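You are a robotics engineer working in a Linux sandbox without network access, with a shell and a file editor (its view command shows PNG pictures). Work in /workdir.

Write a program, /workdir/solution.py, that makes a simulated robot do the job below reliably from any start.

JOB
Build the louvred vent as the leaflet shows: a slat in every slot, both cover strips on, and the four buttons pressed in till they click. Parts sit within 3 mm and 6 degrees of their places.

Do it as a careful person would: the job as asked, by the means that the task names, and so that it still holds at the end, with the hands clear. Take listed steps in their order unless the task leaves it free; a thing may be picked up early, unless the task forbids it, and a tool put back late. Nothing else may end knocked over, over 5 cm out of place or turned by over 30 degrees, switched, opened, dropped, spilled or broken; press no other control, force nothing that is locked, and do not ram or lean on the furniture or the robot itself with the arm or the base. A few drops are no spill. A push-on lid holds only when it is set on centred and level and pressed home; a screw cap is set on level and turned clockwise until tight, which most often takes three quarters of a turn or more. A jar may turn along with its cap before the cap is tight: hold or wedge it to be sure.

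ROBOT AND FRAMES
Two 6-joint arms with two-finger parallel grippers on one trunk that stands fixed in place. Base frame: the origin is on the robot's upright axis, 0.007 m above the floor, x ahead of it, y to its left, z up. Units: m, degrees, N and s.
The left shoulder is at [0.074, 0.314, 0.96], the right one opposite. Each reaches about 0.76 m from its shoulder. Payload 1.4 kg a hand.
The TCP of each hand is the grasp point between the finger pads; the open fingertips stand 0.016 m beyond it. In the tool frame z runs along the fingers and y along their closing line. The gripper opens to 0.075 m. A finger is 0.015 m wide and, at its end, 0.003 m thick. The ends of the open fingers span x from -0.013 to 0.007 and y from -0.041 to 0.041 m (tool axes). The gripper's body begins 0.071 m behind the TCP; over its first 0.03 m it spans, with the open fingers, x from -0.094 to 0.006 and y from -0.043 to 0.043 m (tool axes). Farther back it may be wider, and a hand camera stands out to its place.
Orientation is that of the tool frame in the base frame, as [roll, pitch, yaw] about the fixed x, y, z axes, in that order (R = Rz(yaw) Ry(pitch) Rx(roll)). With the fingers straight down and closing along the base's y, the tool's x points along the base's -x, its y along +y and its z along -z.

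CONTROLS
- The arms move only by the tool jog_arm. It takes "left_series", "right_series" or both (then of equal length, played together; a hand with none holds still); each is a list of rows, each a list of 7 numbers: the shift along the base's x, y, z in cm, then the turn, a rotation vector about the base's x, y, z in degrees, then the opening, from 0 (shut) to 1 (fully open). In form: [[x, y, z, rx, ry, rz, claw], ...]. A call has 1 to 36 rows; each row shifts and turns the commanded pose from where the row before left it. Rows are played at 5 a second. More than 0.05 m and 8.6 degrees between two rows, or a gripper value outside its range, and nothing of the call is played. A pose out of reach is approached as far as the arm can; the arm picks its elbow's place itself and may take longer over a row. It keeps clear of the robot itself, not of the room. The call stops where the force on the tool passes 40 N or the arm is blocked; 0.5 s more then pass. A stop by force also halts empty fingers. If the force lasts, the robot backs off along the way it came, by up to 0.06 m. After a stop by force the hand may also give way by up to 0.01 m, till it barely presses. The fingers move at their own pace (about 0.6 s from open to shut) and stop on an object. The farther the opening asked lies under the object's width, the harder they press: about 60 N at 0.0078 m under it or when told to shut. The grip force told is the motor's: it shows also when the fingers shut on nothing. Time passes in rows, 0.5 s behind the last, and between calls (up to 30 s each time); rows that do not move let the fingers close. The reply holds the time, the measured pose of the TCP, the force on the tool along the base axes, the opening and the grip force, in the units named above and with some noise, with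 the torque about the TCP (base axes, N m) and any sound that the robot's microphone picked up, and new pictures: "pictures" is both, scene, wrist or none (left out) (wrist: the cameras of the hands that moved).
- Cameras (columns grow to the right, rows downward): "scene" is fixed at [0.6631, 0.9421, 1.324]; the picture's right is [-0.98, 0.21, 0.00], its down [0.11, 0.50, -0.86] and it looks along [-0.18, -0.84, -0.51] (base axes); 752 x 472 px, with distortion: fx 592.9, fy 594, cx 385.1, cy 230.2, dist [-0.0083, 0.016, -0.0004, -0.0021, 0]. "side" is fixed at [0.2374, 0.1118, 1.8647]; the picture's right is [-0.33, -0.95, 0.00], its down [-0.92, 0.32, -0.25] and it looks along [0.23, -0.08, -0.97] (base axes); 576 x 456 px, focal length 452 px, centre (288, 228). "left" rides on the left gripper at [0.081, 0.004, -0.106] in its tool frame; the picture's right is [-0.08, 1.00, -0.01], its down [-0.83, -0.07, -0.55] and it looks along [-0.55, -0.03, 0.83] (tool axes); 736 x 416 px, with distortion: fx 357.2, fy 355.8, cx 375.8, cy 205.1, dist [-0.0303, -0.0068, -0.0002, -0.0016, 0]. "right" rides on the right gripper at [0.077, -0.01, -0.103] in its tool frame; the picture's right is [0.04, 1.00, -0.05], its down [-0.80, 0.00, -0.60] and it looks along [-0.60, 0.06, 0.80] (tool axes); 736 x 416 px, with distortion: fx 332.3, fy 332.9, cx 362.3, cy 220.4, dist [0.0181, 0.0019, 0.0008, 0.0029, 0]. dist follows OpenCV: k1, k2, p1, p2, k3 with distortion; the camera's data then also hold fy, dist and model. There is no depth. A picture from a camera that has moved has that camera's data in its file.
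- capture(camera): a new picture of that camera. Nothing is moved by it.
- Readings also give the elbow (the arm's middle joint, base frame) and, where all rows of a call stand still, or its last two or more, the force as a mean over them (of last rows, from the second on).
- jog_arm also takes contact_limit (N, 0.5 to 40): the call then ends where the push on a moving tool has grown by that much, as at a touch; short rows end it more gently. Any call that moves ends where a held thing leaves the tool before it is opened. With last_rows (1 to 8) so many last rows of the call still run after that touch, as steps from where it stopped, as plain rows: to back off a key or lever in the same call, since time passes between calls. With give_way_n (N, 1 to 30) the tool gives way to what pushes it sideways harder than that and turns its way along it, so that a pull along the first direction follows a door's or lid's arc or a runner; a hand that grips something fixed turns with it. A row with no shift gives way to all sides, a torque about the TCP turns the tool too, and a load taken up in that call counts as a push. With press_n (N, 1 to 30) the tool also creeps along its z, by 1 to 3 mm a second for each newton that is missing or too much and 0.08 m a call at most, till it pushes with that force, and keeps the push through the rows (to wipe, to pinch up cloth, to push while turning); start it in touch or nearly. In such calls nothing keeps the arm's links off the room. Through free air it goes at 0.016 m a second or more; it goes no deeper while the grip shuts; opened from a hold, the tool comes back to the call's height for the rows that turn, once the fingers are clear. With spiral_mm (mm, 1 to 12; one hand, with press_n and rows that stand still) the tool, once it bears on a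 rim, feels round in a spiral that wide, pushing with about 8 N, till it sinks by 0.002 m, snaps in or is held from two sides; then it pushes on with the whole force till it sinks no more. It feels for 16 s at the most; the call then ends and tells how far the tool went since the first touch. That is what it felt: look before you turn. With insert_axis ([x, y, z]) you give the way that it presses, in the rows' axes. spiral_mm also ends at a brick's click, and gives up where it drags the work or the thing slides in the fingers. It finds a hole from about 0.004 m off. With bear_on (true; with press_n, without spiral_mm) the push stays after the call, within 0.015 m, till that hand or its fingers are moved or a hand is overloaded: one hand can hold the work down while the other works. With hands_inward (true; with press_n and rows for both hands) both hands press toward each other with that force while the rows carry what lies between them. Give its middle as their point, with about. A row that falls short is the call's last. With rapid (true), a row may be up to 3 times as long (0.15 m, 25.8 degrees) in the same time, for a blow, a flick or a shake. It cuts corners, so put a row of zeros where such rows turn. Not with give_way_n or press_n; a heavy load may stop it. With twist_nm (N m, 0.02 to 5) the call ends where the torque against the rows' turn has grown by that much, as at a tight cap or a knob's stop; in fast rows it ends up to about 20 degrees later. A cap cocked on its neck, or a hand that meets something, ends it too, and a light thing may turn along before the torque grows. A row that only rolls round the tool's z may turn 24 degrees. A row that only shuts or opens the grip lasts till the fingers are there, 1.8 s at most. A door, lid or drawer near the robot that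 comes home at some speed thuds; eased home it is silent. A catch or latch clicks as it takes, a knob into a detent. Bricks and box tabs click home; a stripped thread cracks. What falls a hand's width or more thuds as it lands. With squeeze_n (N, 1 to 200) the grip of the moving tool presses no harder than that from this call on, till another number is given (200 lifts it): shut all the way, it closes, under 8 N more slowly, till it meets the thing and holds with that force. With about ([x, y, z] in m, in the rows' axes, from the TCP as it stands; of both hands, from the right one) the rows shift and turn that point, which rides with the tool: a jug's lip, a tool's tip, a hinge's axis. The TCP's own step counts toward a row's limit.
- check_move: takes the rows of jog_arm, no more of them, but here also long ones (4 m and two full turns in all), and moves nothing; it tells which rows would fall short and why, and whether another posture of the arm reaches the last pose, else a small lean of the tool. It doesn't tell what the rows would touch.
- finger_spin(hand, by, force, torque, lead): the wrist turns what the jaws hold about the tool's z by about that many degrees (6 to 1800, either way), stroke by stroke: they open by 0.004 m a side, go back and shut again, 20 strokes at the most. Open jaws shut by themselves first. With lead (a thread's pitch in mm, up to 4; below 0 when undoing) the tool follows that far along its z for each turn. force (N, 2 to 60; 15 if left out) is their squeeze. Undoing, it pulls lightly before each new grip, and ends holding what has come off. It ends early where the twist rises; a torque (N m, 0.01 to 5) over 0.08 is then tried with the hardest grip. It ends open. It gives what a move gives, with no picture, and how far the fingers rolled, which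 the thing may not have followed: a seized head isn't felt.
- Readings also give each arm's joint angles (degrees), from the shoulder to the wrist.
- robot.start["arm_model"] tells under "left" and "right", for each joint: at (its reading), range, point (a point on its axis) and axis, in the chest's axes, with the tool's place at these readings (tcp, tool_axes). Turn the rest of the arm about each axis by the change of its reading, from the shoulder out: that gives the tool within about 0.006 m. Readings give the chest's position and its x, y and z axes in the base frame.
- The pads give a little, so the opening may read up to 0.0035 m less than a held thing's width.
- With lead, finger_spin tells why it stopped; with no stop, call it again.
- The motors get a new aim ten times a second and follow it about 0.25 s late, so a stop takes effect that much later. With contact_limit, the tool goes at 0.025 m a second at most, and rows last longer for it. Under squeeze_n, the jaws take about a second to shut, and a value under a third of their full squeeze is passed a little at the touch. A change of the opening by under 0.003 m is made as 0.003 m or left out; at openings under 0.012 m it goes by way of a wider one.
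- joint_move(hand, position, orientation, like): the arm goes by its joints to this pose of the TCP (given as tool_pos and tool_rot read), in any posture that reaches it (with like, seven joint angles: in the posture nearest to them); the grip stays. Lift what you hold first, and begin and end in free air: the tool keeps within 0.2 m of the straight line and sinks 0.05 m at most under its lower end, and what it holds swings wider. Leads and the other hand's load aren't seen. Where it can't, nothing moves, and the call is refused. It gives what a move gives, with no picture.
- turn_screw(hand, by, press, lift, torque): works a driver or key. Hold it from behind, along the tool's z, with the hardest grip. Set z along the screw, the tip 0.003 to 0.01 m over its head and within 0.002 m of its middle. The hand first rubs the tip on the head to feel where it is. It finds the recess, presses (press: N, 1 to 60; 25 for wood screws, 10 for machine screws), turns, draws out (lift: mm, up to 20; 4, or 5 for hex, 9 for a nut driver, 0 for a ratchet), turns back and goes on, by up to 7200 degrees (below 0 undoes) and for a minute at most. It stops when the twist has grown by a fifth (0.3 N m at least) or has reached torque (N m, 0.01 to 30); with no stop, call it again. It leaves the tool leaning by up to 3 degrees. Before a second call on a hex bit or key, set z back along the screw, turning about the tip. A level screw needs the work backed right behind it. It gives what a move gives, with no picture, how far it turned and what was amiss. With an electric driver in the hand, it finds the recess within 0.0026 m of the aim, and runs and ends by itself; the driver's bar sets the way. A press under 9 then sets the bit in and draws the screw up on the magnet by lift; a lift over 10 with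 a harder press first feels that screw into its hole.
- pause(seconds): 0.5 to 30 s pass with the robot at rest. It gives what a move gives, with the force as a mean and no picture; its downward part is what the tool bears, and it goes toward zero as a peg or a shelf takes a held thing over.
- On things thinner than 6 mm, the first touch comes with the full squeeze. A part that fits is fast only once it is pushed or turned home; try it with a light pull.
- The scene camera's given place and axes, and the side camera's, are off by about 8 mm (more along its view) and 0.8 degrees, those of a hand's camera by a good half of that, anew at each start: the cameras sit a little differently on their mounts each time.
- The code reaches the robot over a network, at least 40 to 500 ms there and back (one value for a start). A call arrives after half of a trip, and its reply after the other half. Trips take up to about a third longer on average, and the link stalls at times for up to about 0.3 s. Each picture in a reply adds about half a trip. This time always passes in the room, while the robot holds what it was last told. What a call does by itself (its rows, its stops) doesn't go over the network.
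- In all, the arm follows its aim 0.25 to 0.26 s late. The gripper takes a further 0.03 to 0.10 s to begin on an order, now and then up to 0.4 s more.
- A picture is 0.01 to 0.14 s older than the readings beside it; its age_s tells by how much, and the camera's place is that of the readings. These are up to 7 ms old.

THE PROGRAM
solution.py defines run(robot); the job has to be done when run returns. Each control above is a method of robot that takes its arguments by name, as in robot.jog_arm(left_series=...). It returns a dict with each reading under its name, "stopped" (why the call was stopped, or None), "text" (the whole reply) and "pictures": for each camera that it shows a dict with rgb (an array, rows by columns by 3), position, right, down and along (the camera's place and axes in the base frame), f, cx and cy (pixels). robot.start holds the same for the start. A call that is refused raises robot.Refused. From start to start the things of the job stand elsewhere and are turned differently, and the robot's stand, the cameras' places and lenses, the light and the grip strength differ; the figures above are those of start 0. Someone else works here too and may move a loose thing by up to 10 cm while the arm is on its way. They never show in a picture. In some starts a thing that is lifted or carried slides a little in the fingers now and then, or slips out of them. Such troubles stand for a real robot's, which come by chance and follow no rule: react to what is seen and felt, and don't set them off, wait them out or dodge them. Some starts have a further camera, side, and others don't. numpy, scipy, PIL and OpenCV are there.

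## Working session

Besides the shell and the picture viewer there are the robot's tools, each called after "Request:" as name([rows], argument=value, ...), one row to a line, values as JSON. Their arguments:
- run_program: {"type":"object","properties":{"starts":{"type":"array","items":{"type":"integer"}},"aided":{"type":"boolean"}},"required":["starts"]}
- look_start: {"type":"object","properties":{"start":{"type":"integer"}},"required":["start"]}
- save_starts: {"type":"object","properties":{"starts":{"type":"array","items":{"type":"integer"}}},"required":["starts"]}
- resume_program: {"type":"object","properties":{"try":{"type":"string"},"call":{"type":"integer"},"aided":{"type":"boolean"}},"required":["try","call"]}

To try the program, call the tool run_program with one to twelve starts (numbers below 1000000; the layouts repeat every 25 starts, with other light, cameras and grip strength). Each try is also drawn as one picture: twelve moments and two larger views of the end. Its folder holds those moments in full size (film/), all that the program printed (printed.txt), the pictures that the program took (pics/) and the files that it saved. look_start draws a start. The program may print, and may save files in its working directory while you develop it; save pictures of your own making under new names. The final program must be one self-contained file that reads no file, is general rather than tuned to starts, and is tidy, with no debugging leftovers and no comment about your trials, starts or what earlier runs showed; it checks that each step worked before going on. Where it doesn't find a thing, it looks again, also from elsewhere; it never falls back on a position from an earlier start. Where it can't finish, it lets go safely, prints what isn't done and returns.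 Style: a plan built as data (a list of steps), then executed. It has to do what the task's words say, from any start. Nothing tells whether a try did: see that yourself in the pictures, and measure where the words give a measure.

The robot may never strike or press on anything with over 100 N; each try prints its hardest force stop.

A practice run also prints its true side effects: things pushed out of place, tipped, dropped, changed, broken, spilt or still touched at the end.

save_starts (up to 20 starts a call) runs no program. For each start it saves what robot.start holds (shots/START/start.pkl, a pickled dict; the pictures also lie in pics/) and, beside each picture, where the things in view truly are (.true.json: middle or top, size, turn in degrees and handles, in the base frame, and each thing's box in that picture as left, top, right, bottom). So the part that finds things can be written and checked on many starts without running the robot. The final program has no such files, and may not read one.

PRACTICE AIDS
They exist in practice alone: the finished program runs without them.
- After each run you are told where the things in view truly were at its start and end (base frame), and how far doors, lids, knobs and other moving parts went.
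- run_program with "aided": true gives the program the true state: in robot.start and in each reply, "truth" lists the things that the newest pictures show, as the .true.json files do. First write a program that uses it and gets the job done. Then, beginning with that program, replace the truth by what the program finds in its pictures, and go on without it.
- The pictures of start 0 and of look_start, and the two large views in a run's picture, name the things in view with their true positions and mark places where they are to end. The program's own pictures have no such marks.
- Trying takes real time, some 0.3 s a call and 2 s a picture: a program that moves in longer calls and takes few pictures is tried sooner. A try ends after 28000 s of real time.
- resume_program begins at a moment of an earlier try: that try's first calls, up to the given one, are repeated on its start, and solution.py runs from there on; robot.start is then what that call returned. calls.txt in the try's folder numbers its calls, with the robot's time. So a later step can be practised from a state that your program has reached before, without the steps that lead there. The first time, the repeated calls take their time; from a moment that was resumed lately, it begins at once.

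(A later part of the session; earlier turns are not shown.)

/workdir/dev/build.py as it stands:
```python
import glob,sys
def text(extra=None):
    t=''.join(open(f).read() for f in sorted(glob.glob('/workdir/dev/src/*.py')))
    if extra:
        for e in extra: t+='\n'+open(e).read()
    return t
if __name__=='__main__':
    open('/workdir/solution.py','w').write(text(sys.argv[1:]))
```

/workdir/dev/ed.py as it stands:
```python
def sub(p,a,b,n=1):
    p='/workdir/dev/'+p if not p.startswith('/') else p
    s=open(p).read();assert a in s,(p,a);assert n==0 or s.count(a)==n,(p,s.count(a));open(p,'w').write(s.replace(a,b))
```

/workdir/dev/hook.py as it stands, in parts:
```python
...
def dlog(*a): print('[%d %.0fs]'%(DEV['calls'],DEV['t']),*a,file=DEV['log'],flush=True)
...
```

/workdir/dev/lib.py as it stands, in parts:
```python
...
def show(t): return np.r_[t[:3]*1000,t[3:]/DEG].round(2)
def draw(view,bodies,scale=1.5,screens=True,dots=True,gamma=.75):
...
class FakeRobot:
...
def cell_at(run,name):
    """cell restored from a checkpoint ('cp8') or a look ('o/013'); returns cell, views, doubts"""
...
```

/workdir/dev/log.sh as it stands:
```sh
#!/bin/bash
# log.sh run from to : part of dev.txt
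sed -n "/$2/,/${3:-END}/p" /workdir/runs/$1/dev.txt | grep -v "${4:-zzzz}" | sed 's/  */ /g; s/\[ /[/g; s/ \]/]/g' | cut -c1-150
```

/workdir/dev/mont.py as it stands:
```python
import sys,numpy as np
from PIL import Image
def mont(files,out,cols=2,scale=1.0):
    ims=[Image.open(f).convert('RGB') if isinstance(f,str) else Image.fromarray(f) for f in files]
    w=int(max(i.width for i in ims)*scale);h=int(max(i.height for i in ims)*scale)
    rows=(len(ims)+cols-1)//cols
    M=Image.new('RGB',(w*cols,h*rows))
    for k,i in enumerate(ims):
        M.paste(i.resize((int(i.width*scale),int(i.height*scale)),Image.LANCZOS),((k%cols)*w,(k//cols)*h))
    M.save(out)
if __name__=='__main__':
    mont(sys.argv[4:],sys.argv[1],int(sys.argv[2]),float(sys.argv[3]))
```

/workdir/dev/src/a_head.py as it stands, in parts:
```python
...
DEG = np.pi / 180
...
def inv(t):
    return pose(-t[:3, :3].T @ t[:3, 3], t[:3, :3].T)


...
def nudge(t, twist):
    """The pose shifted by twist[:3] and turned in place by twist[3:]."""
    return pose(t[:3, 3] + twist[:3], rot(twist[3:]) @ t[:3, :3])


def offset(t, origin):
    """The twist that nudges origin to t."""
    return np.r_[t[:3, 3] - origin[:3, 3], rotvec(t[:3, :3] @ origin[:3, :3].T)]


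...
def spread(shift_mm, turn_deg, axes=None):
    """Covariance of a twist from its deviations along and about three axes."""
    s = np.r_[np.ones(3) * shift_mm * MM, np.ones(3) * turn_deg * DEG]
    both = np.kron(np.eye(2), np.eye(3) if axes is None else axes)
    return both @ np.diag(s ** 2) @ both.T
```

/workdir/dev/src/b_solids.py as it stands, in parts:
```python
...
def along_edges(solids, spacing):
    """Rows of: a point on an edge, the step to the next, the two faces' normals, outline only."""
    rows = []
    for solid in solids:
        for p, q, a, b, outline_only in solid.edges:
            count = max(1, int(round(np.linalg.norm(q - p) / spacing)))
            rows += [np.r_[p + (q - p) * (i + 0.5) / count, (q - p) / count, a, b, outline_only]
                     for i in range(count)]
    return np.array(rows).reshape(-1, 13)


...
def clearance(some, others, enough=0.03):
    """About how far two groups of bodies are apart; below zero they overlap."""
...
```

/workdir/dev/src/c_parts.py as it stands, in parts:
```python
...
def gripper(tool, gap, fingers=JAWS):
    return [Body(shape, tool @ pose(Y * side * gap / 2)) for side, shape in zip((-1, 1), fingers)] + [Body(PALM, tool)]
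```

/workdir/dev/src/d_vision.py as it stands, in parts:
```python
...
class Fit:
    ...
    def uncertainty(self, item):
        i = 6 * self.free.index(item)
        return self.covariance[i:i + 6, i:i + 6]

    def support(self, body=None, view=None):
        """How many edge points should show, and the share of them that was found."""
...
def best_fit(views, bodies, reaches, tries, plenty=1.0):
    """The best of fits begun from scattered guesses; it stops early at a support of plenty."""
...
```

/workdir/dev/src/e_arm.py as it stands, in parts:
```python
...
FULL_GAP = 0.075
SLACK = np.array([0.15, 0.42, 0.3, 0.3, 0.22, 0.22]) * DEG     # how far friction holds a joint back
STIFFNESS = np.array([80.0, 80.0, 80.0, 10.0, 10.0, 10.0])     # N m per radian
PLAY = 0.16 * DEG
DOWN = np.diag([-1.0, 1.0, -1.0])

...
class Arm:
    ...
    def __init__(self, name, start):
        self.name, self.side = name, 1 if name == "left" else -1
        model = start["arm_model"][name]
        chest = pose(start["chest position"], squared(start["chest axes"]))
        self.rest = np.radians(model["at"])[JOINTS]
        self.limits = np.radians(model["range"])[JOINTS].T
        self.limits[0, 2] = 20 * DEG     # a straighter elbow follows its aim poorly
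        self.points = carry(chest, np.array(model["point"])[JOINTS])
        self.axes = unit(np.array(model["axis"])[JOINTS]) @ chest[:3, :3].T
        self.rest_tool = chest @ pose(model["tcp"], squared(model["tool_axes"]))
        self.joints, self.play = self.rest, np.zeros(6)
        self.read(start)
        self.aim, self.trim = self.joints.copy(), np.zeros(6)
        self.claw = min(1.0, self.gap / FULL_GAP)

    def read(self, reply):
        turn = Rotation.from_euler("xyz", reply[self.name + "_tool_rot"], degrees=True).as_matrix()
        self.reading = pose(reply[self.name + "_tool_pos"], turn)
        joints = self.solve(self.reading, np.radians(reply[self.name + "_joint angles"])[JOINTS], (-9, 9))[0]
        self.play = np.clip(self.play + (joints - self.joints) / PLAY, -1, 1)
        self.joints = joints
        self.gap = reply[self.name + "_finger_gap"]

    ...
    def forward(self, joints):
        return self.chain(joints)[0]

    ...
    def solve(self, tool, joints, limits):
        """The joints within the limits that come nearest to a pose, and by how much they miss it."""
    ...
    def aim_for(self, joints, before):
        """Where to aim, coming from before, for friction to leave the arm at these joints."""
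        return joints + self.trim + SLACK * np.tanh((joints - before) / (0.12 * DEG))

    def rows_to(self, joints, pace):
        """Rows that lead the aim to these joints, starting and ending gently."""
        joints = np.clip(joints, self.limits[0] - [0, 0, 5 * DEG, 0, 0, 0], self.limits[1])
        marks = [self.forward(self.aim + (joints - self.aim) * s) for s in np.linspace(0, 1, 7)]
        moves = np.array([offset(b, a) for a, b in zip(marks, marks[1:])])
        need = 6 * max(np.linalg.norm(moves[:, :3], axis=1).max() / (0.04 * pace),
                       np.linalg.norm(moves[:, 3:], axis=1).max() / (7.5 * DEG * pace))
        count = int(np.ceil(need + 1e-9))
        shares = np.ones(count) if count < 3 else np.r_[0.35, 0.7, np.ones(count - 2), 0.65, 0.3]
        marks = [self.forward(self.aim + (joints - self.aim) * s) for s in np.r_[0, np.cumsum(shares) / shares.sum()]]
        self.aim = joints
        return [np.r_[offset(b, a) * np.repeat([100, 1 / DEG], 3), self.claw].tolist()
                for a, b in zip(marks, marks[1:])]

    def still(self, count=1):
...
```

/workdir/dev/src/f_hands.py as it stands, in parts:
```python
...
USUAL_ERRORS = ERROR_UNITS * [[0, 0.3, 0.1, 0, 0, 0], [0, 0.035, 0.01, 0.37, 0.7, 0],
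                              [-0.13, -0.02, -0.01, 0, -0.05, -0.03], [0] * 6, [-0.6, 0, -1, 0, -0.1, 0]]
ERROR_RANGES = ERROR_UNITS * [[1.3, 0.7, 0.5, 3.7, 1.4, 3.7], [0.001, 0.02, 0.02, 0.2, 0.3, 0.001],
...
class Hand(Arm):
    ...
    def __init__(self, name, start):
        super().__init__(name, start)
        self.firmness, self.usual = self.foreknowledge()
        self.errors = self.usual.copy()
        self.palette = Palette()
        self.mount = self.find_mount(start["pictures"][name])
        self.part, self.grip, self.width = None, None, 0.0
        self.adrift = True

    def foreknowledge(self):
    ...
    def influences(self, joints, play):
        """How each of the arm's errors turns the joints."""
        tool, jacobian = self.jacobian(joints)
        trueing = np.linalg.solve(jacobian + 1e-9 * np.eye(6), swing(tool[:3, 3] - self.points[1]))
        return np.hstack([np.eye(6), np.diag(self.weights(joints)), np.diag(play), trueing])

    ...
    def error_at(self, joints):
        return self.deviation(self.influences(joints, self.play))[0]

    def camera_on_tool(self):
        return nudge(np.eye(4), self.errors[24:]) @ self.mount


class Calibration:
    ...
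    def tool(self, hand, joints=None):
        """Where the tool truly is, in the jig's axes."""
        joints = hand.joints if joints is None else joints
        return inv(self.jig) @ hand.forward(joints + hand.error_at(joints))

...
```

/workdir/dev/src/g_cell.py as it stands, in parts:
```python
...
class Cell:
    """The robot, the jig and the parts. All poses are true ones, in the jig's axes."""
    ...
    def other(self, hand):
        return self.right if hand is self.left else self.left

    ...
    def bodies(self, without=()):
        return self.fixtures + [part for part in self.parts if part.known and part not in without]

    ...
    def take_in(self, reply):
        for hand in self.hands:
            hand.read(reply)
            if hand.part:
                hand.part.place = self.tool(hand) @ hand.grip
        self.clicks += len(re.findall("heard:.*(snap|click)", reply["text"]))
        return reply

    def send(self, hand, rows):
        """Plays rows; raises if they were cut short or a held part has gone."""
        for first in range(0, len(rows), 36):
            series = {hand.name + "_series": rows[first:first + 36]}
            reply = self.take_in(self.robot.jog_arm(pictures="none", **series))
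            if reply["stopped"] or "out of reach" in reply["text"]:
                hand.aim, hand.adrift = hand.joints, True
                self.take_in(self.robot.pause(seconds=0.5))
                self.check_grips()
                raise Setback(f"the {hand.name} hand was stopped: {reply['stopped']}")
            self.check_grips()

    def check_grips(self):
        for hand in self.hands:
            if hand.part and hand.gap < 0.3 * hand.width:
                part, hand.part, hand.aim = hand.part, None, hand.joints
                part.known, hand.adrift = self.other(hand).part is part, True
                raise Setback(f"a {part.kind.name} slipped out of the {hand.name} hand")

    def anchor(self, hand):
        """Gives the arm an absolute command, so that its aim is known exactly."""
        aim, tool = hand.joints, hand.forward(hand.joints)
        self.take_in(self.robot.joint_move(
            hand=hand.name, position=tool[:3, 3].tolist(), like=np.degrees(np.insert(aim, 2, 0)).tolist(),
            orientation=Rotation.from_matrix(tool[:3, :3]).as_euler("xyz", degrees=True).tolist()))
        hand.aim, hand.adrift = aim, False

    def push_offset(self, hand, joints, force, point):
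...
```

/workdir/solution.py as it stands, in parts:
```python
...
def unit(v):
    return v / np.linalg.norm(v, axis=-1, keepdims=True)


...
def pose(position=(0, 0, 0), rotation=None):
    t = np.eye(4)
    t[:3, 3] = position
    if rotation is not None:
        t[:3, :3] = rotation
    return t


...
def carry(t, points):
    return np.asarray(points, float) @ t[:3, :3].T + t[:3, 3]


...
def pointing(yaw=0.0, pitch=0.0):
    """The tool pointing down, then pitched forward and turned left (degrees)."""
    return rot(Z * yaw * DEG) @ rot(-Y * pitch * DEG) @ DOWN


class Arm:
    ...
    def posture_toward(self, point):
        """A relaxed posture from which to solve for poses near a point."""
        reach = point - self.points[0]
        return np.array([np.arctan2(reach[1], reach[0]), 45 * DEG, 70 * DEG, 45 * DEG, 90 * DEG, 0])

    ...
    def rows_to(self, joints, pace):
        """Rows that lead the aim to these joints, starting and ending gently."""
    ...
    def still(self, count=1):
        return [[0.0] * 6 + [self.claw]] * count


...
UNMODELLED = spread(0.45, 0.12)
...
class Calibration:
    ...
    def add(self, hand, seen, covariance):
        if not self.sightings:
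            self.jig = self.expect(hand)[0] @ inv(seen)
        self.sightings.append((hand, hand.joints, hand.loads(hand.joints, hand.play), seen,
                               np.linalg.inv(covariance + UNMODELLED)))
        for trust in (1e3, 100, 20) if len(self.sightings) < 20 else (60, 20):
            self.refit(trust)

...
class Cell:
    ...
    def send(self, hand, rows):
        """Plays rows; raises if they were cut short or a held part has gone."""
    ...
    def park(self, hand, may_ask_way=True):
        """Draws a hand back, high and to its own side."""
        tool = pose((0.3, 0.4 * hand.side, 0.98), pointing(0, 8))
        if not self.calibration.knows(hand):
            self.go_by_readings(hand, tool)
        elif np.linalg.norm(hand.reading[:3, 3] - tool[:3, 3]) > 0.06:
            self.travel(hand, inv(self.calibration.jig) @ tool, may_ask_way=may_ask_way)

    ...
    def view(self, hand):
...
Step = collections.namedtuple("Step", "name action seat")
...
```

```bash
cd /workdir && python3 - <<'E'
exec(open('/workdir/dev/ed.py').read())
sub('src/e_arm.py','''PLAY = 0.16 * DEG
''','''PLAY = 0.13 * DEG
BACKLASH = np.array([0.13, 0.02, 0.01, 0.0, 0.05, 0.03]) * DEG
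DROOP = np.array([0, 0.15, 0, 0, 0, 0]) * DEG
ROW_UNITS = np.repeat([0.01, DEG], 3)
''')
sub('src/e_arm.py','''        self.aim, self.trim = self.joints.copy(), np.zeros(6)
        self.claw = min(1.0, self.gap / FULL_GAP)
''','''        self.lose_aim()
        self.claw = min(1.0, self.gap / FULL_GAP)

    def lose_aim(self):
        """Takes the arm to be aimed at where it stands, for want of better knowledge."""
        self.aim, self.told = self.joints, self.forward(self.joints)
        self.trim, self.adrift = np.zeros(6), True
''')
sub('src/e_arm.py','''        """Where to aim, coming from before, for friction to leave the arm at these joints."""
        return joints + self.trim + SLACK * np.tanh((joints - before) / (0.12 * DEG))
''','''        """Where to aim, coming from before, for friction and backlash to leave the arm at these joints."""
        way = np.tanh((joints - before) / (0.08 * DEG))
        return joints + DROOP + self.trim + SLACK * way + BACKLASH * (way - np.abs(way) * self.play)
''')
sub('src/e_arm.py','''        marks = [self.forward(self.aim + (joints - self.aim) * s) for s in np.r_[0, np.cumsum(shares) / shares.sum()]]
        self.aim = joints
        return [np.r_[offset(b, a) * np.repeat([100, 1 / DEG], 3), self.claw].tolist()
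                for a, b in zip(marks, marks[1:])]
''','''        rows = []
        for share in np.cumsum(shares) / shares.sum():
            row = np.round(offset(self.forward(self.aim + (joints - self.aim) * share), self.told) / ROW_UNITS, 2)
            self.told = nudge(self.told, row * ROW_UNITS)
            rows.append([*row.tolist(), self.claw])
        self.aim = joints
        return rows
''')
sub('src/e_arm.py','''        """Rows that lead the aim to these joints, starting and ending gently."""''','''        """Rows that lead the aim to these joints, starting and ending gently; the robot heeds two decimals."""''')
sub('src/f_hands.py','''        self.adrift = True
''','')
sub('src/f_hands.py','''[-0.13, -0.02, -0.01, 0, -0.05, -0.03], [0] * 6,''','''-BACKLASH / DEG, [0] * 6,''')
sub('src/g_cell.py','''                hand.aim, hand.adrift = hand.joints, True
''','''                hand.lose_aim()
''')
sub('src/g_cell.py','''                part, hand.part, hand.aim = hand.part, None, hand.joints
                part.known, hand.adrift = self.other(hand).part is part, True
''','''                part, hand.part = hand.part, None
                part.known = self.other(hand).part is part
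                hand.lose_aim()
''')
sub('src/g_cell.py','''        aim, tool = hand.joints, hand.forward(hand.joints)
        self.take_in(self.robot.joint_move(
            hand=hand.name, position=tool[:3, 3].tolist(), like=np.degrees(np.insert(aim, 2, 0)).tolist(),
            orientation=Rotation.from_matrix(tool[:3, :3]).as_euler("xyz", degrees=True).tolist()))
        hand.aim, hand.adrift = aim, False
''','''        hand.lose_aim()
        self.take_in(self.robot.joint_move(
            hand=hand.name, position=hand.told[:3, 3].tolist(), like=np.degrees(np.insert(hand.aim, 2, 0)).tolist(),
            orientation=Rotation.from_matrix(hand.told[:3, :3]).as_euler("xyz", degrees=True).tolist()))
        hand.adrift = False
''')
E
grep -n "left the tool" -B3 -A6 runs/015_start1/dev.txt | cut -c1-220; dev/log.sh 015_start4 "STEP 9 " END | head -50
```

```text
208-[275 626s]  lead r take err [-0.9 -1.4 -0.5  0.  -0.   0.1] gap 42.9
209-[276 627s]  lead r settle err [-0.3 -0.9 -0.1  0.  -0.1  0.1] gap 42.9
210-[277 628s]  grip right True 29.0
211:[278 630s] jog_arm ['stopped in row 7 (right hand): the held thing left the tool; the commanded pose is now the measured one']
212-[279 631s] TROUBLE Setback('a strip slipped out of the right hand')
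213-[279 631s] STEP 10 cover strip 2 ck 13
214-[283 640s]  look 49 right 1058 0.64 [ 0.37  0.12 -0.49  0.07 -0.08  0.02]
215-[283 640s]     TRUTH strip [ -14. -289.   13.] yaw -178.0 tilt 0 off 307
216-[285 643s]  look 50 right 884 0.64 [ 2.29  3.04 -2.23  0.03  0.03  0.4 ]
217-[287 649s]  look 51 right 876 0.69 [-0.16 -0.21 -0.7  -0.01  0.16  0.07]
[218 476s] STEP 9 cover strip 1 ck 10
[220 483s] look 42 right 1384 0.65 [0.25 -0.09 0.4 0.05 -0.11 0.04]
[220 483s] strip [(102, 0.84)] moved [-0.13 -0.02 -0.09 0.12 0.05 0.04] sd [0.85 0.25 0.44]
[221 486s] lead r take err [-1.1 0.1 0. 0.2 -0.2 -0.2] gap 43.2
[222 487s] grip right True 28.8
[228 505s] look 43 left 701 0.62 [-0.16 -0.5 0.28 -0.07 -0.02 -0.11]
[228 505s] look 43 right 1138 0.44 [1.33 -0.35 -3.07 0.17 0.06 -0.26]
[228 505s] strip [(268, 0.63), (130, 0.72)] moved [1.31 0.09 -3.25 -0.1 0.47 -0.36] sd [0.27 0.25 0.2]
[229 507s] lead r lay_strip err [-2.3 -2. -4.7 -0.2 0.6 -0.3] gap 28.8
[230 508s] lead r settle err [-2.3 -2. -3.5 -0.2 0.6 -0.3] gap 28.8
[231 509s] lead r settle err [-2.2 -1.7 -5.5 -0.2 0.7 -0.4] gap 28.8
[232 510s] lead r settle err [-1.4 -1.1 -0.2 -0.2 0.5 0.1] gap 28.8
[233 511s] lead r settle err [-2. -1.7 -3.9 -0.2 0.5 -0.2] gap 28.8
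[234 512s] lead r settle err [-2.1 -1.5 -6.6 -0.2 0.4 0.] gap 28.8
[235 513s] lead r settle err [-3.9 -1.1 -6. -0.2 1.1 -0.2] gap 28.8
[236 514s] lead r settle err [-1.8 -0.6 -3. -0.2 0.6 0.2] gap 28.8
[237 517s] lead r lay_strip err [-0.8 -0.7 0.4 -0.1 0. -0.] gap 28.8
[242 521s] look 44 left 593 0.56 [-0.35 -0.25 -0.01 -0.13 0.11 -0.02]
[242 521s] look 44 right 1286 0.43 [1.67 0.12 -1.75 0.07 0.09 -0.11]
[242 521s] strip [(273, 0.48), (105, 0.6)] moved [-3.86 -0.52 8.07 -0.05 -5.07 0.33] sd [0.28 0.37 0.29]
[242 521s] TROUBLE Setback('the strip is not home')
[242 521s] STEP 9 cover strip 1 ck 11
[242 521s] TROUBLE Setback('no hand can bring the strip to its place')
[242 521s] STEP 9 cover strip 1 ck 12
[242 521s] TROUBLE Setback('no hand can bring the strip to its place')
[242 521s] STEP 9 cover strip 1 ck 13
[242 521s] TROUBLE Setback('no hand can bring the strip to its place')
[242 521s] LEFT ['cover strip 1', 'cover strip 2', 'button 1', 'button 2', 'button 3', 'button 4', 'clear the hands']
[242 521s] END cpu 60.709240058
```

```bash
cd /workdir && python3 dev/mont.py /tmp/m.png 2 1 runs/015_start4/o/043?.jpg runs/015_start4/o/044?.jpg
```

```text
(no output)
```

View /tmp/m.png

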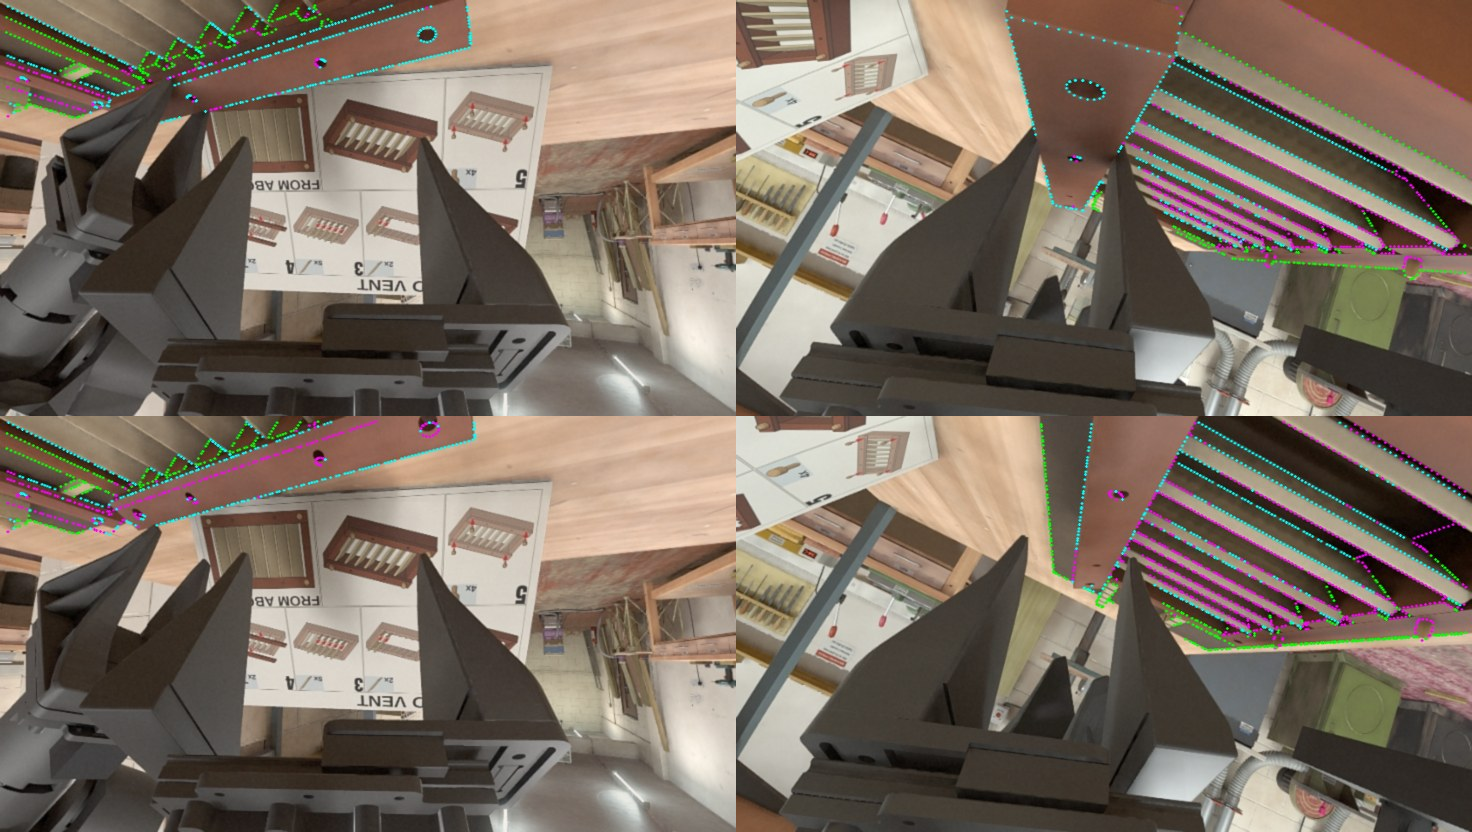

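```bash
cd /workdir && cat >> dev/lib.py <<'E'
def upgrade(run,name):
    """old-format state (runs <= 018): rebuild the calibration from /tmp/wide_*.pkl"""
    cell=Cell(FakeRobot(pickle.load(open(f'/workdir/runs/{run}/start.pkl','rb'))));d=pickle.load(open(f'/workdir/runs/{run}/{name}.pkl','rb'));s=d.get('state',d)
    for o in pickle.load(open(f'/tmp/wide_{run}.pkl','rb')):
        if o['s']>.57: h=getattr(cell,o['h']);h.joints,h.play=o['q'],o['play'];cell.calibration.add(h,o['seen'],o['cov'])
    for h,x in zip(cell.hands,s['hands']): x['errors']=h.errors;x['told']=h.forward(x['aim']);x['adrift']=True
    s['cal']={k:v for k,v in cell.calibration.__dict__.items() if k not in('hands','sightings')};s['sight']=[(cell.hands.index(x[0]),)+x[1:] for x in cell.calibration.sightings]
    pickle.dump(d,open(f'/workdir/runs/{run}/{name}.pkl','wb'))
E
cat > /tmp/t.py <<'E'
exec(open('/workdir/dev/lib.py').read())
upgrade('015_start4','o/043')
cell,views,d=cell_at('015_start4','o/043');v=views[1];p0=v.place;ims=[draw(v,cell.bodies(),1)]
strip=list(d)[0];strip.covariance=d[strip]
v.covariance=spread(3,1);fit=best_fit([v],cell.bodies(),(28,12,6,3),12);print(fit.support(),show(offset(v.place,p0)),[np.round(fit.support(b),2) for b in cell.bodies()]);ims.append(draw(v,cell.bodies(),1))
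v.place=p0;v.covariance=UNMODELLED
for p in cell.parts[:7]: p.covariance=spread(1,1)
fit=best_fit([v],cell.bodies(),(20,12,6,3),6);print(fit.support(),show(offset(v.place,p0)),[np.round(fit.support(b),2) for b in cell.bodies()]);ims.append(draw(v,cell.bodies(),1))
for p in cell.parts[:7]: print(show(offset(inv(p.seat)@p.place,np.eye(4))))
print(v.place[:3,3]*1000)
Image.fromarray(np.vstack([np.hstack(ims[:2]),np.hstack([ims[2],draw(v,cell.bodies(),1,False,False)])])).save('/tmp/m.png')
E
python3 /tmp/t.py
```

```text
(1126, np.float64(0.4269290398220036)) [-2.98 -6.   -1.17  0.4  -0.24 -1.1 ] [array([308.  ,   0.47]), array([9.  , 0.67]), array([48.  ,  0.12]), array([195.  ,   0.48]), array([133.  ,   0.33]), array([110.  ,   0.39]), array([85.  ,  0.25]), array([63.  ,  0.23]), array([46.  ,  0.36]), array([129.  ,   0.72]), array([0., 0.]), array([0., 0.]), array([0., 0.]), array([0., 0.]), array([0., 0.])]
(1050, np.float64(0.4178185050986952)) [ 0.39 -3.12 -2.09  0.09  0.06 -0.  ] [array([299.  ,   0.37]), array([7.  , 0.74]), array([47.  ,  0.54]), array([193.  ,   0.43]), array([127.  ,   0.33]), array([109. ,   0.4]), array([82.  ,  0.23]), array([38.  ,  0.18]), array([21.  ,  0.63]), array([127.  ,   0.71]), array([0., 0.]), array([0., 0.]), array([0., 0.]), array([0., 0.]), array([0., 0.])]
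[ 0.02 -1.17 -0.27  0.41 -0.07  0.35]
[-0.13 -1.39 -0.25  1.9   0.02  0.35]
[-0.02 -5.13 -2.24  1.86  0.04 -0.27]
[ 0.02 -0.8  -0.63  0.04 -0.16  0.23]
[ 0.   -0.75 -0.5   0.22 -0.17  0.24]
[-0.08  1.74  1.27 -0.69  0.59 -0.76]
[ 0.01 -0.84 -0.62  0.27 -0.22  0.29]
[  70.45 -190.25  101.91]
```

View /tmp/m.png

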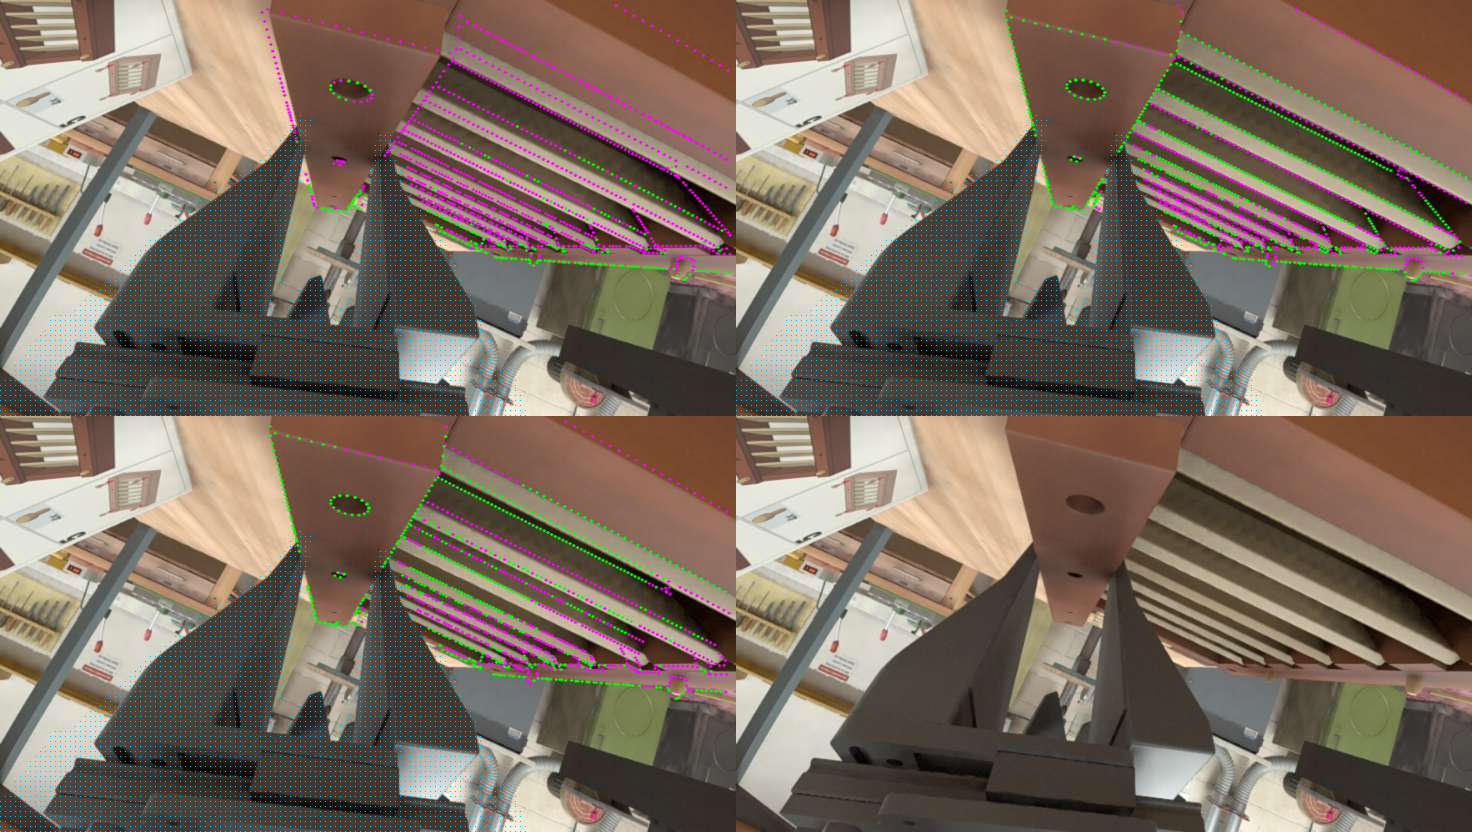

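```bash
cd /workdir && cat > /tmp/t.py <<'E'
exec(open('/workdir/dev/lib.py').read())
for n in ('043','044'):
    upgrade('015_start4','o/'+n)
    cell,views,d=cell_at('015_start4','o/'+n);v=views[1];h=v.hand;p0=v.place;cov=v.covariance
    print(np.degrees(h.joints),h.play,'sd',show(np.sqrt(np.diag(v.covariance))),'trueing',np.degrees(h.influences(h.joints,h.play)[:,18:]@h.errors[18:24]),np.degrees(h.errors[:6]),show(h.errors[18:24]))
    strip=list(d)[0];strip.covariance=d[strip]*4
    v.covariance=spread(3,1);fit=best_fit([v],cell.bodies(),(28,12,6,3),12);print(fit.support(),show(offset(v.place,p0)),show(np.sqrt(np.diag(fit.uncertainty(v)))))
    q=h.solve(cell.calibration.jig@v.place@inv(h.camera_on_tool()),h.joints,(-9,9))[0];print(np.degrees(q-h.joints),np.degrees(h.error_at(h.joints)))
    print('palm',clearance(gripper(cell.tool(h),.03)[2:],cell.bodies()))
E
python3 /tmp/t.py
```

```text
[ 17.71  73.31  28.78  51.94  58.84 -68.48] [ 0.91  1.   -1.    1.   -1.   -1.  ] sd [1.19 3.5  1.33 0.17 0.19 0.39] trueing [-0.94 -9.66 17.94 -8.73  0.45  0.05] [ 0.95 -0.01  0.31 -3.09 -0.78  0.48] [-11.42  -1.65   2.48  -0.23  -0.53  -1.18]
(1132, np.float64(0.4304669891202381)) [-2.85 -5.99 -1.17  0.4  -0.24 -1.09] [1.08 0.33 0.4  0.08 0.11 0.18]
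[ -0.14  -6.58  14.18 -10.47  -0.3    1.27] [ 0.38 -4.11  8.99 -6.99 -0.3   0.51]
palm 0.03
[ 17.88  69.54  29.98  53.41  58.46 -69.06] [ 0.54 -1.   -1.    1.   -0.5  -1.  ] sd [1.12 3.14 1.29 0.17 0.18 0.35] trueing [-0.92 -8.9  16.23 -7.81  0.46  0.07] [ 0.95 -0.01  0.31 -3.09 -0.78  0.48] [-11.42  -1.65   2.48  -0.23  -0.53  -1.18]
(1324, np.float64(0.4580465565389955)) [-1.7  -4.83 -0.59  0.16 -0.09 -0.8 ] [0.72 0.2  0.32 0.07 0.07 0.1 ]
[-0.02 -5.67 12.11 -8.93 -0.22  0.99] [ 0.4  -4.16  8.99 -6.93 -0.3   0.53]
palm 0.03
```

```bash
cd /workdir && cat > dev/x_reach.py <<'E'
def reach(cell):
    L=[]
    for h in (cell.right,cell.left):
        cell.park(cell.other(h));h.limits[0,2]=10*DEG
        for y,pit,z in ((.1*h.side,12,.93),(-.02*h.side,22,.87)):
            tgt=carry(cell.calibration.jig,(0,y,0));d=tgt-h.points[0];q0=None;corr=np.zeros(6)
            yaw=np.arctan2(d[1],d[0])/DEG;P=np.r_[h.points[0][:2]+unit(d[:2])*.45,z]
            q,_=h.solve(pose(P,pointing(yaw,pit)),h.posture_toward(P),h.limits);tot=q[1]+q[2]+q[3]
            for k,e in enumerate((85,70,60,52,46,40,35,30,26,22,18)):
                q=q.copy();q[2]=e*DEG
                for _ in range(8): q[3]=tot-q[1]-q[2];q[1]+=(h.forward(q)[2,3]-z)/.5
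                q[3]=min(tot-q[1]-q[2],80*DEG)
                cell.send(h,h.rows_to(q,.8)+h.still())
                v=cell.view(h);p0=v.place;v.place=nudge(p0,corr);v.covariance=v.covariance+spread(3,.7);fit=best_fit([v],cell.bodies(),(28,12,6,3,3),5,plenty=.6);c,s=fit.support();corr=offset(v.place,p0)
                L.append(dict(n='x%02d'%len(L),h=h.name,q=h.joints,play=h.play.copy(),seen=v.place,cov=fit.uncertainty(v),s=s,c=c,told=p0));dlog(h.name,np.degrees(h.joints).round(),c,round(s,2),show(corr))
            q[2]=70*DEG;q[1]=25*DEG;q[3]=60*DEG;cell.send(h,h.rows_to(q,.8)+h.still())
    pickle.dump(L,open('reach.pkl','wb'))
PLAN=PLAN[:2]+[Step('reach',reach,None)]
E
echo "dict(extra='x_reach.py')" > dev/cfg.txt; python3 dev/build.py dev/hook.py; python3 -c "import ast;ast.parse(open('solution.py').read())"
```

```text
(no output)
```

Request:
run_program(starts=[3,4,1], aided=true)

```text
start 3: the program ran to its end; ended at 167 s after 127 calls; force stops 0; side effects: none; picture: runs/019_start3/film.png
truly, at the start (base frame, m): louvre slat middle [0.538, 0.421, 0.782], turned 95.0 degrees; louvre slat middle [0.541, 0.389, 0.782], turned 95.0 degrees; louvre slat middle [0.543, 0.357, 0.782], turned 95.0 degrees; louvre slat middle [0.546, 0.325, 0.782], turned 95.0 degrees; louvre slat middle [0.548, 0.293, 0.782], turned 95.0 degrees; louvre slat middle [0.551, 0.262, 0.782], turned 95.0 degrees; louvre slat middle [0.553, 0.23, 0.782], turned 95.0 degrees; cover strip middle [0.589, -0.136, 0.768], turned -178.0 degrees; cover strip middle [0.567, -0.207, 0.768], turned -174.0 degrees; beech button middle [0.511, -0.309, 0.774], turned -23.0 degrees; beech button middle [0.56, -0.305, 0.774], turned 89.0 degrees; beech button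 middle [0.61, -0.302, 0.774], turned 57.0 degrees; beech button middle [0.66, -0.298, 0.774], turned 18.0 degrees
truly, at the end (base frame, m): louvre slat middle [0.538, 0.421, 0.782], turned 95.0 degrees; louvre slat middle [0.541, 0.389, 0.782], turned 95.0 degrees; louvre slat middle [0.543, 0.357, 0.782], turned 95.0 degrees; louvre slat middle [0.546, 0.325, 0.782], turned 95.0 degrees; louvre slat middle [0.548, 0.293, 0.782], turned 95.0 degrees; louvre slat middle [0.551, 0.262, 0.782], turned 95.0 degrees; louvre slat middle [0.553, 0.23, 0.782], turned 95.0 degrees; cover strip middle [0.589, -0.136, 0.768], turned -178.0 degrees; cover strip middle [0.567, -0.207, 0.768], turned -174.0 degrees; beech button middle [0.511, -0.309, 0.774], turned -23.0 degrees; beech button middle [0.56, -0.305, 0.774], turned 89.0 degrees; beech button middle [0.61, -0.302, 0.774], turned 57.0 degrees; beech button middle [0.66, -0.298, 0.774], turned 18.0 degrees; louvre frame middle [0.568, 0.048, 0.78], turned -85.0 degrees; louvre jig board middle [0.558, 0.047, 0.756], turned -85.0 degrees; green t-shirt middle [0.717, 0.06, 0.698], its own corners (two of the hem, then the upper outer ends) [[0.371, -0.217, 0.698], [0.332, 0.279, 0.698], [0.871, 0.435, 0.697], [0.927, -0.287, 0.697]], the middle of its top edge [1.029, 0.085, 0.698], 100% lying open
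LEFT []

start 4: the program ran to its end; ended at 148 s after 127 calls; force stops 0; side effects: none; picture: runs/019_start4/film.png
truly, at the start (base frame, m): louvre slat middle [0.565, 0.384, 0.775], turned 88.0 degrees; louvre slat middle [0.564, 0.352, 0.775], turned 88.0 degrees; louvre slat middle [0.563, 0.32, 0.775], turned 88.0 degrees; louvre slat middle [0.562, 0.288, 0.775], turned 88.0 degrees; louvre slat middle [0.561, 0.256, 0.775], turned 88.0 degrees; louvre slat middle [0.56, 0.224, 0.775], turned 88.0 degrees; louvre slat middle [0.559, 0.192, 0.775], turned 88.0 degrees; cover strip middle [0.514, -0.187, 0.761], turned -168.0 degrees; cover strip middle [0.545, -0.266, 0.761], turned -177.0 degrees; beech button middle [0.458, -0.339, 0.767], turned -58.0 degrees; beech button middle [0.508, -0.341, 0.767], turned 73.0 degrees; beech button middle [0.558, -0.342, 0.767], turned -1.0 degrees; beech button middle [0.608, -0.344, 0.767], turned -94.0 degrees
truly, at the end (base frame, m): louvre slat middle [0.565, 0.384, 0.775], turned 88.0 degrees; louvre slat middle [0.564, 0.352, 0.775], turned 88.0 degrees; louvre slat middle [0.563, 0.32, 0.775], turned 88.0 degrees; louvre slat middle [0.562, 0.288, 0.775], turned 88.0 degrees; louvre slat middle [0.561, 0.256, 0.775], turned 88.0 degrees; louvre slat middle [0.56, 0.224, 0.775], turned 88.0 degrees; louvre slat middle [0.559, 0.192, 0.775], turned 88.0 degrees; cover strip middle [0.514, -0.187, 0.761], turned -168.0 degrees; cover strip middle [0.545, -0.266, 0.761], turned -177.0 degrees; beech button middle [0.458, -0.339, 0.767], turned -58.0 degrees; beech button middle [0.508, -0.341, 0.767], turned 73.0 degrees; beech button middle [0.558, -0.342, 0.767], turned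 -1.0 degrees; beech button middle [0.608, -0.344, 0.767], turned -94.0 degrees; louvre frame middle [0.553, 0.01, 0.773], turned -92.0 degrees; louvre jig board middle [0.543, 0.01, 0.749], turned -92.0 degrees
LEFT []

start 1: the program ran to its end; ended at 171 s after 127 calls; force stops 0; side effects: none; picture: runs/019_start1/film.png
truly, at the start (base frame, m): louvre slat middle [0.519, 0.424, 0.778], turned 97.0 degrees; louvre slat middle [0.523, 0.392, 0.778], turned 97.0 degrees; louvre slat middle [0.527, 0.36, 0.778], turned 97.0 degrees; louvre slat middle [0.53, 0.329, 0.778], turned 97.0 degrees; louvre slat middle [0.534, 0.297, 0.778], turned 97.0 degrees; louvre slat middle [0.538, 0.265, 0.778], turned 97.0 degrees; louvre slat middle [0.541, 0.233, 0.778], turned -83.0 degrees; cover strip middle [0.583, -0.149, 0.764], turned -170.0 degrees; cover strip middle [0.584, -0.238, 0.764], turned -178.0 degrees; beech button middle [0.518, -0.307, 0.77], turned -171.0 degrees; beech button middle [0.567, -0.301, 0.77], turned -170.0 degrees; beech button middle [0.617, -0.296, 0.77], turned 24.0 degrees; beech button middle [0.667, -0.29, 0.77], turned 36.0 degrees
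truly, at the end (base frame, m): louvre slat middle [0.519, 0.424, 0.778], turned 97.0 degrees; louvre slat middle [0.523, 0.392, 0.778], turned 97.0 degrees; louvre slat middle [0.527, 0.36, 0.778], turned 97.0 degrees; louvre slat middle [0.53, 0.329, 0.778], turned 97.0 degrees; louvre slat middle [0.534, 0.297, 0.778], turned 97.0 degrees; louvre slat middle [0.538, 0.265, 0.778], turned 97.0 degrees; louvre slat middle [0.541, 0.233, 0.778], turned -83.0 degrees; cover strip middle [0.583, -0.149, 0.764], turned -170.0 degrees; cover strip middle [0.584, -0.238, 0.764], turned -178.0 degrees; beech button middle [0.518, -0.307, 0.77], turned -171.0 degrees; beech button middle [0.567, -0.301, 0.77], turned -170.0 degrees; beech button middle [0.617, -0.296, 0.77], turned 24.0 degrees; beech button middle [0.667, -0.29, 0.77], turned 36.0 degrees; louvre frame middle [0.562, 0.052, 0.776], turned -83.0 degrees; louvre jig board middle [0.552, 0.051, 0.752], turned -83.0 degrees; green t-shirt middle [0.711, 0.07, 0.694], its own corners (two of the hem, then the upper outer ends) [[0.375, -0.22, 0.693], [0.318, 0.275, 0.693], [0.851, 0.45, 0.693], [0.934, -0.269, 0.693]], the middle of its top edge [1.022, 0.105, 0.693], 100% lying open
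LEFT []
```

```bash
cd /workdir; for s in 3 4 1; do dev/log.sh 019_start$s "STEP 2" END | awk 'NR%2==0' | cut -d']' -f2- | head -23; echo; done
```

```text
 right [26. 25. 85. 58. 90. 0.] 1748 0.74 [-0.09 -0.11 -0.09 0.11 0.08 0.05]
 right [26. 40. 60. 67. 90. 0.] 1776 0.73 [0.43 0.16 0.26 0.01 0.06 0.1]
 right [26. 48. 46. 73. 90. 0.] 1823 0.73 [0.6 0.25 0.53 -0.02 0.12 0.04]
 right [26. 54. 36. 78. 90. 0.] 1824 0.73 [0.45 0.24 0.57 -0.03 0.16 0.02]
 right [26. 60. 25. 80. 90. 0.] 1688 0.72 [0.99 -0.27 0.13 0. -0.04 -0.26]
 right [26. 64. 16. 81. 90. 0.] 1593 0.71 [-0.57 -0.86 4.86 -0.03 -0.47 -0.51]
 right [36. 43. 70. 44. 90. -0.] 1488 0.7 [0.25 -0.14 0.18 0.08 -0.03 0.07]
 right [36. 53. 52. 52. 90. -0.] 1532 0.7 [0.14 -0.06 -0.27 0.07 0.01 0.1]
 right [36. 59. 42. 57. 90. 0.] 1530 0.7 [0.24 -0.03 -0.1 0. 0.12 0.16]
 right [36. 64. 32. 62. 90. 0.] 1534 0.69 [0.58 0.3 -0.31 0.02 0.06 0.18]
 right [36. 67. 26. 65. 90. 0.] 1526 0.69 [1.57 -0.43 -0.32 -0.04 0.04 -0.11]
 left [17. 24. 86. 58. 90. -0.] 2069 0.71 [0.28 0.24 0.53 0. -0.03 0.03]
 left [17. 41. 60. 67. 90. -0.] 1987 0.72 [0.4 0.99 0.22 0. -0.09 0.02]
 left [16. 48. 46. 73. 90. -0.] 1946 0.73 [0.99 1.59 0.75 0.05 -0.05 0.01]
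 left [16. 55. 34. 79. 90. -0.] 1895 0.73 [1.23 2.35 -0.16 0.13 -0.07 0.13]
 left [17. 61. 23. 81. 90. -0.] 1768 0.74 [1.93 2.55 -1.11 0.17 -0.08 0.06]
 left [17. 65. 14. 82. 90. 0.] 1622 0.55 [13.83 23.12 -5.7 0.13 -1.31 2.19]
 left [28. 43. 71. 44. 90. 0.] 1536 0.72 [1.16 0.76 0.4 -0.07 -0.09 0.01]
 left [28. 52. 54. 51. 90. -0.] 1451 0.72 [1.1 1.4 0.77 0.03 0.06 -0.01]
 left [28. 59. 40. 58. 90. -0.] 1464 0.73 [0.77 0.85 0.16 0.07 -0.01 -0.17]
 left [28. 64. 32. 62. 90. -0.] 1462 0.73 [2.05 2.85 -0.13 0.11 -0.01 0.16]
 left [28. 67. 25. 65. 90. -0.] 1483 0.73 [2.62 3.48 0.01 0.13 0.01 0.23]
 LEFT []

 right [23. 25. 85. 59. 90. 0.] 1623 0.76 [-0.21 0.26 -0.17 -0.01 -0.02 -0.05]
 right [23. 40. 61. 67. 90. 0.] 1555 0.74 [0.2 -0.28 -0.38 0.03 0. -0.01]
 right [23. 48. 47. 73. 90. -0.] 1627 0.74 [0.26 -0.25 -0.66 0.04 -0.05 -0.02]
 right [23. 54. 36. 78. 90. 0.] 1594 0.73 [0.18 -0.23 -0.44 0.03 -0.1 -0.06]
 right [23. 59. 26. 80. 90. 0.] 1524 0.71 [-0.22 0.95 -0.62 -0.01 0. 0.18]
 right [23. 64. 18. 80. 90. 0.] 1433 0.7 [-1.73 1.98 1.2 0.02 -0.1 0.24]
 right [34. 43. 70. 45. 90. 0.] 1287 0.69 [0.26 -0.11 -0.75 0.01 -0. 0.03]
 right [34. 53. 52. 52. 90. 0.] 1367 0.68 [0.55 -0.04 -0.67 0. -0.03 0.09]
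 right [34. 60. 39. 59. 90. 0.] 1344 0.69 [0.49 0.11 -1.02 0.03 -0.05 0.08]
 right [34. 65. 29. 63. 90. 0.] 1366 0.68 [-0.57 1.18 -1.18 0.02 0.01 0.3]
 right [34. 69. 22. 67. 90. 0.] 1355 0.68 [-1.22 1.98 -0.77 0.03 -0.04 0.29]
 left [21. 24. 85. 58. 90. -0.] 2005 0.68 [0.21 0.52 0.15 -0.01 0.03 0.01]
 left [21. 40. 61. 67. 90. -0.] 1826 0.68 [0.01 0.59 0.15 -0.02 0.01 -0.02]
 left [21. 48. 46. 73. 90. -0.] 1679 0.71 [0.31 0.55 0.24 -0.04 -0.03 -0.01]
 left [21. 53. 37. 77. 90. -0.] 1633 0.71 [0.14 -0.07 0.4 -0.01 0.05 0.01]
 left [21. 59. 27. 79. 90. -0.] 1485 0.71 [0.08 0.34 -0.03 0.01 0.02 -0.01]
 left [21. 63. 19. 79. 90. -0.] 1291 0.73 [0.73 1.64 0.18 0.12 -0.12 0.13]
 left [32. 43. 71. 44. 90. 0.] 1463 0.69 [0.44 0.81 0.03 0.06 0.03 -0.]
 left [32. 53. 53. 52. 90. 0.] 1370 0.68 [0.05 0.35 -0.42 0.13 0.03 -0.04]
 left [32. 59. 41. 57. 90. 0.] 1385 0.68 [0.74 0.86 0.22 0.03 0. 0.03]
 left [32. 64. 32. 62. 90. 0.] 1370 0.68 [0.5 0.64 -0.26 0.08 0.05 -0.01]
 left [32. 68. 23. 66. 90. 0.] 1359 0.67 [0.69 1.3 -0.14 0.14 -0.09 0.15]
 LEFT []

 right [26. 25. 85. 59. 90. 0.] 1855 0.76 [-0.34 -0.05 -0.03 -0.05 0.02 0.02]
 right [26. 40. 60. 67. 90. 0.] 1871 0.75 [-0.32 1.11 -0.02 -0.04 -0.04 0.1]
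 right [26. 48. 47. 73. 90. 0.] 1841 0.74 [0.29 0.71 0.19 -0.06 0.03 0.01]
 right [26. 53. 37. 77. 90. 0.] 1849 0.73 [0.57 -0.05 -0.08 -0.1 0.04 -0.08]
 right [26. 59. 27. 80. 90. 0.] 1749 0.71 [0.55 0.29 -0.72 -0.11 0.13 -0.13]
 right [26. 64. 16. 81. 90. -0.] 1614 0.72 [-1.03 -1.19 2.67 -0.01 -0.22 -0.53]
 right [37. 43. 70. 44. 90. 0.] 1548 0.71 [-0.2 0.53 -0.1 -0.06 0.01 0.05]
 right [37. 53. 52. 52. 90. 0.] 1560 0.7 [-0.09 0.43 -0.33 -0.04 -0.04 0.06]
 right [37. 59. 40. 58. 90. 0.] 1566 0.69 [0.39 0.46 -0.4 -0.1 -0.05 0.06]
 right [37. 64. 32. 62. 90. 0.] 1585 0.69 [0.59 -0.19 -0.82 -0.15 -0.01 -0.11]
 right [36. 68. 24. 65. 90. 0.] 1610 0.68 [0.72 -0.56 -0.72 -0.19 -0.05 -0.28]
 left [17. 25. 85. 59. 90. -0.] 2193 0.71 [-0.03 0.05 -0.17 -0. -0.06 0.04]
 left [17. 40. 60. 67. 90. -0.] 1955 0.72 [0.17 -0.14 -0.13 0.01 -0.03 -0.03]
 left [17. 49. 45. 74. 90. -0.] 1844 0.73 [0.17 -0.24 0.08 0.02 0.01 -0.04]
 left [17. 54. 35. 78. 90. -0.] 1777 0.73 [0.19 -0.39 -0.12 -0.04 -0.06 -0.06]
 left [17. 59. 26. 80. 90. -0.] 1614 0.73 [0.61 -0.94 -0.49 0.04 0.1 -0.07]
 left [17. 62. 20. 79. 90. -0.] 1427 0.75 [0.08 -2.09 2.83 -0.07 -0.29 -0.05]
 left [28. 42. 71. 44. 90. -0.] 1607 0.73 [-0.48 -0.42 -0.14 -0. -0.11 0.01]
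 left [28. 53. 53. 52. 90. -0.] 1603 0.71 [-0.46 -0.87 -0.16 0.02 -0.05 0.01]
 left [28. 59. 41. 57. 90. -0.] 1594 0.71 [-0.42 -0.64 -0.43 0.03 -0.04 0.02]
 left [28. 64. 32. 62. 90. -0.] 1566 0.71 [-0.29 -0.92 -0.19 0.03 -0.04 0.02]
 left [28. 69. 21. 67. 90. -0.] 1646 0.73 [0.72 -1.77 0.48 0.01 -0.09 0.02]
 LEFT []
```

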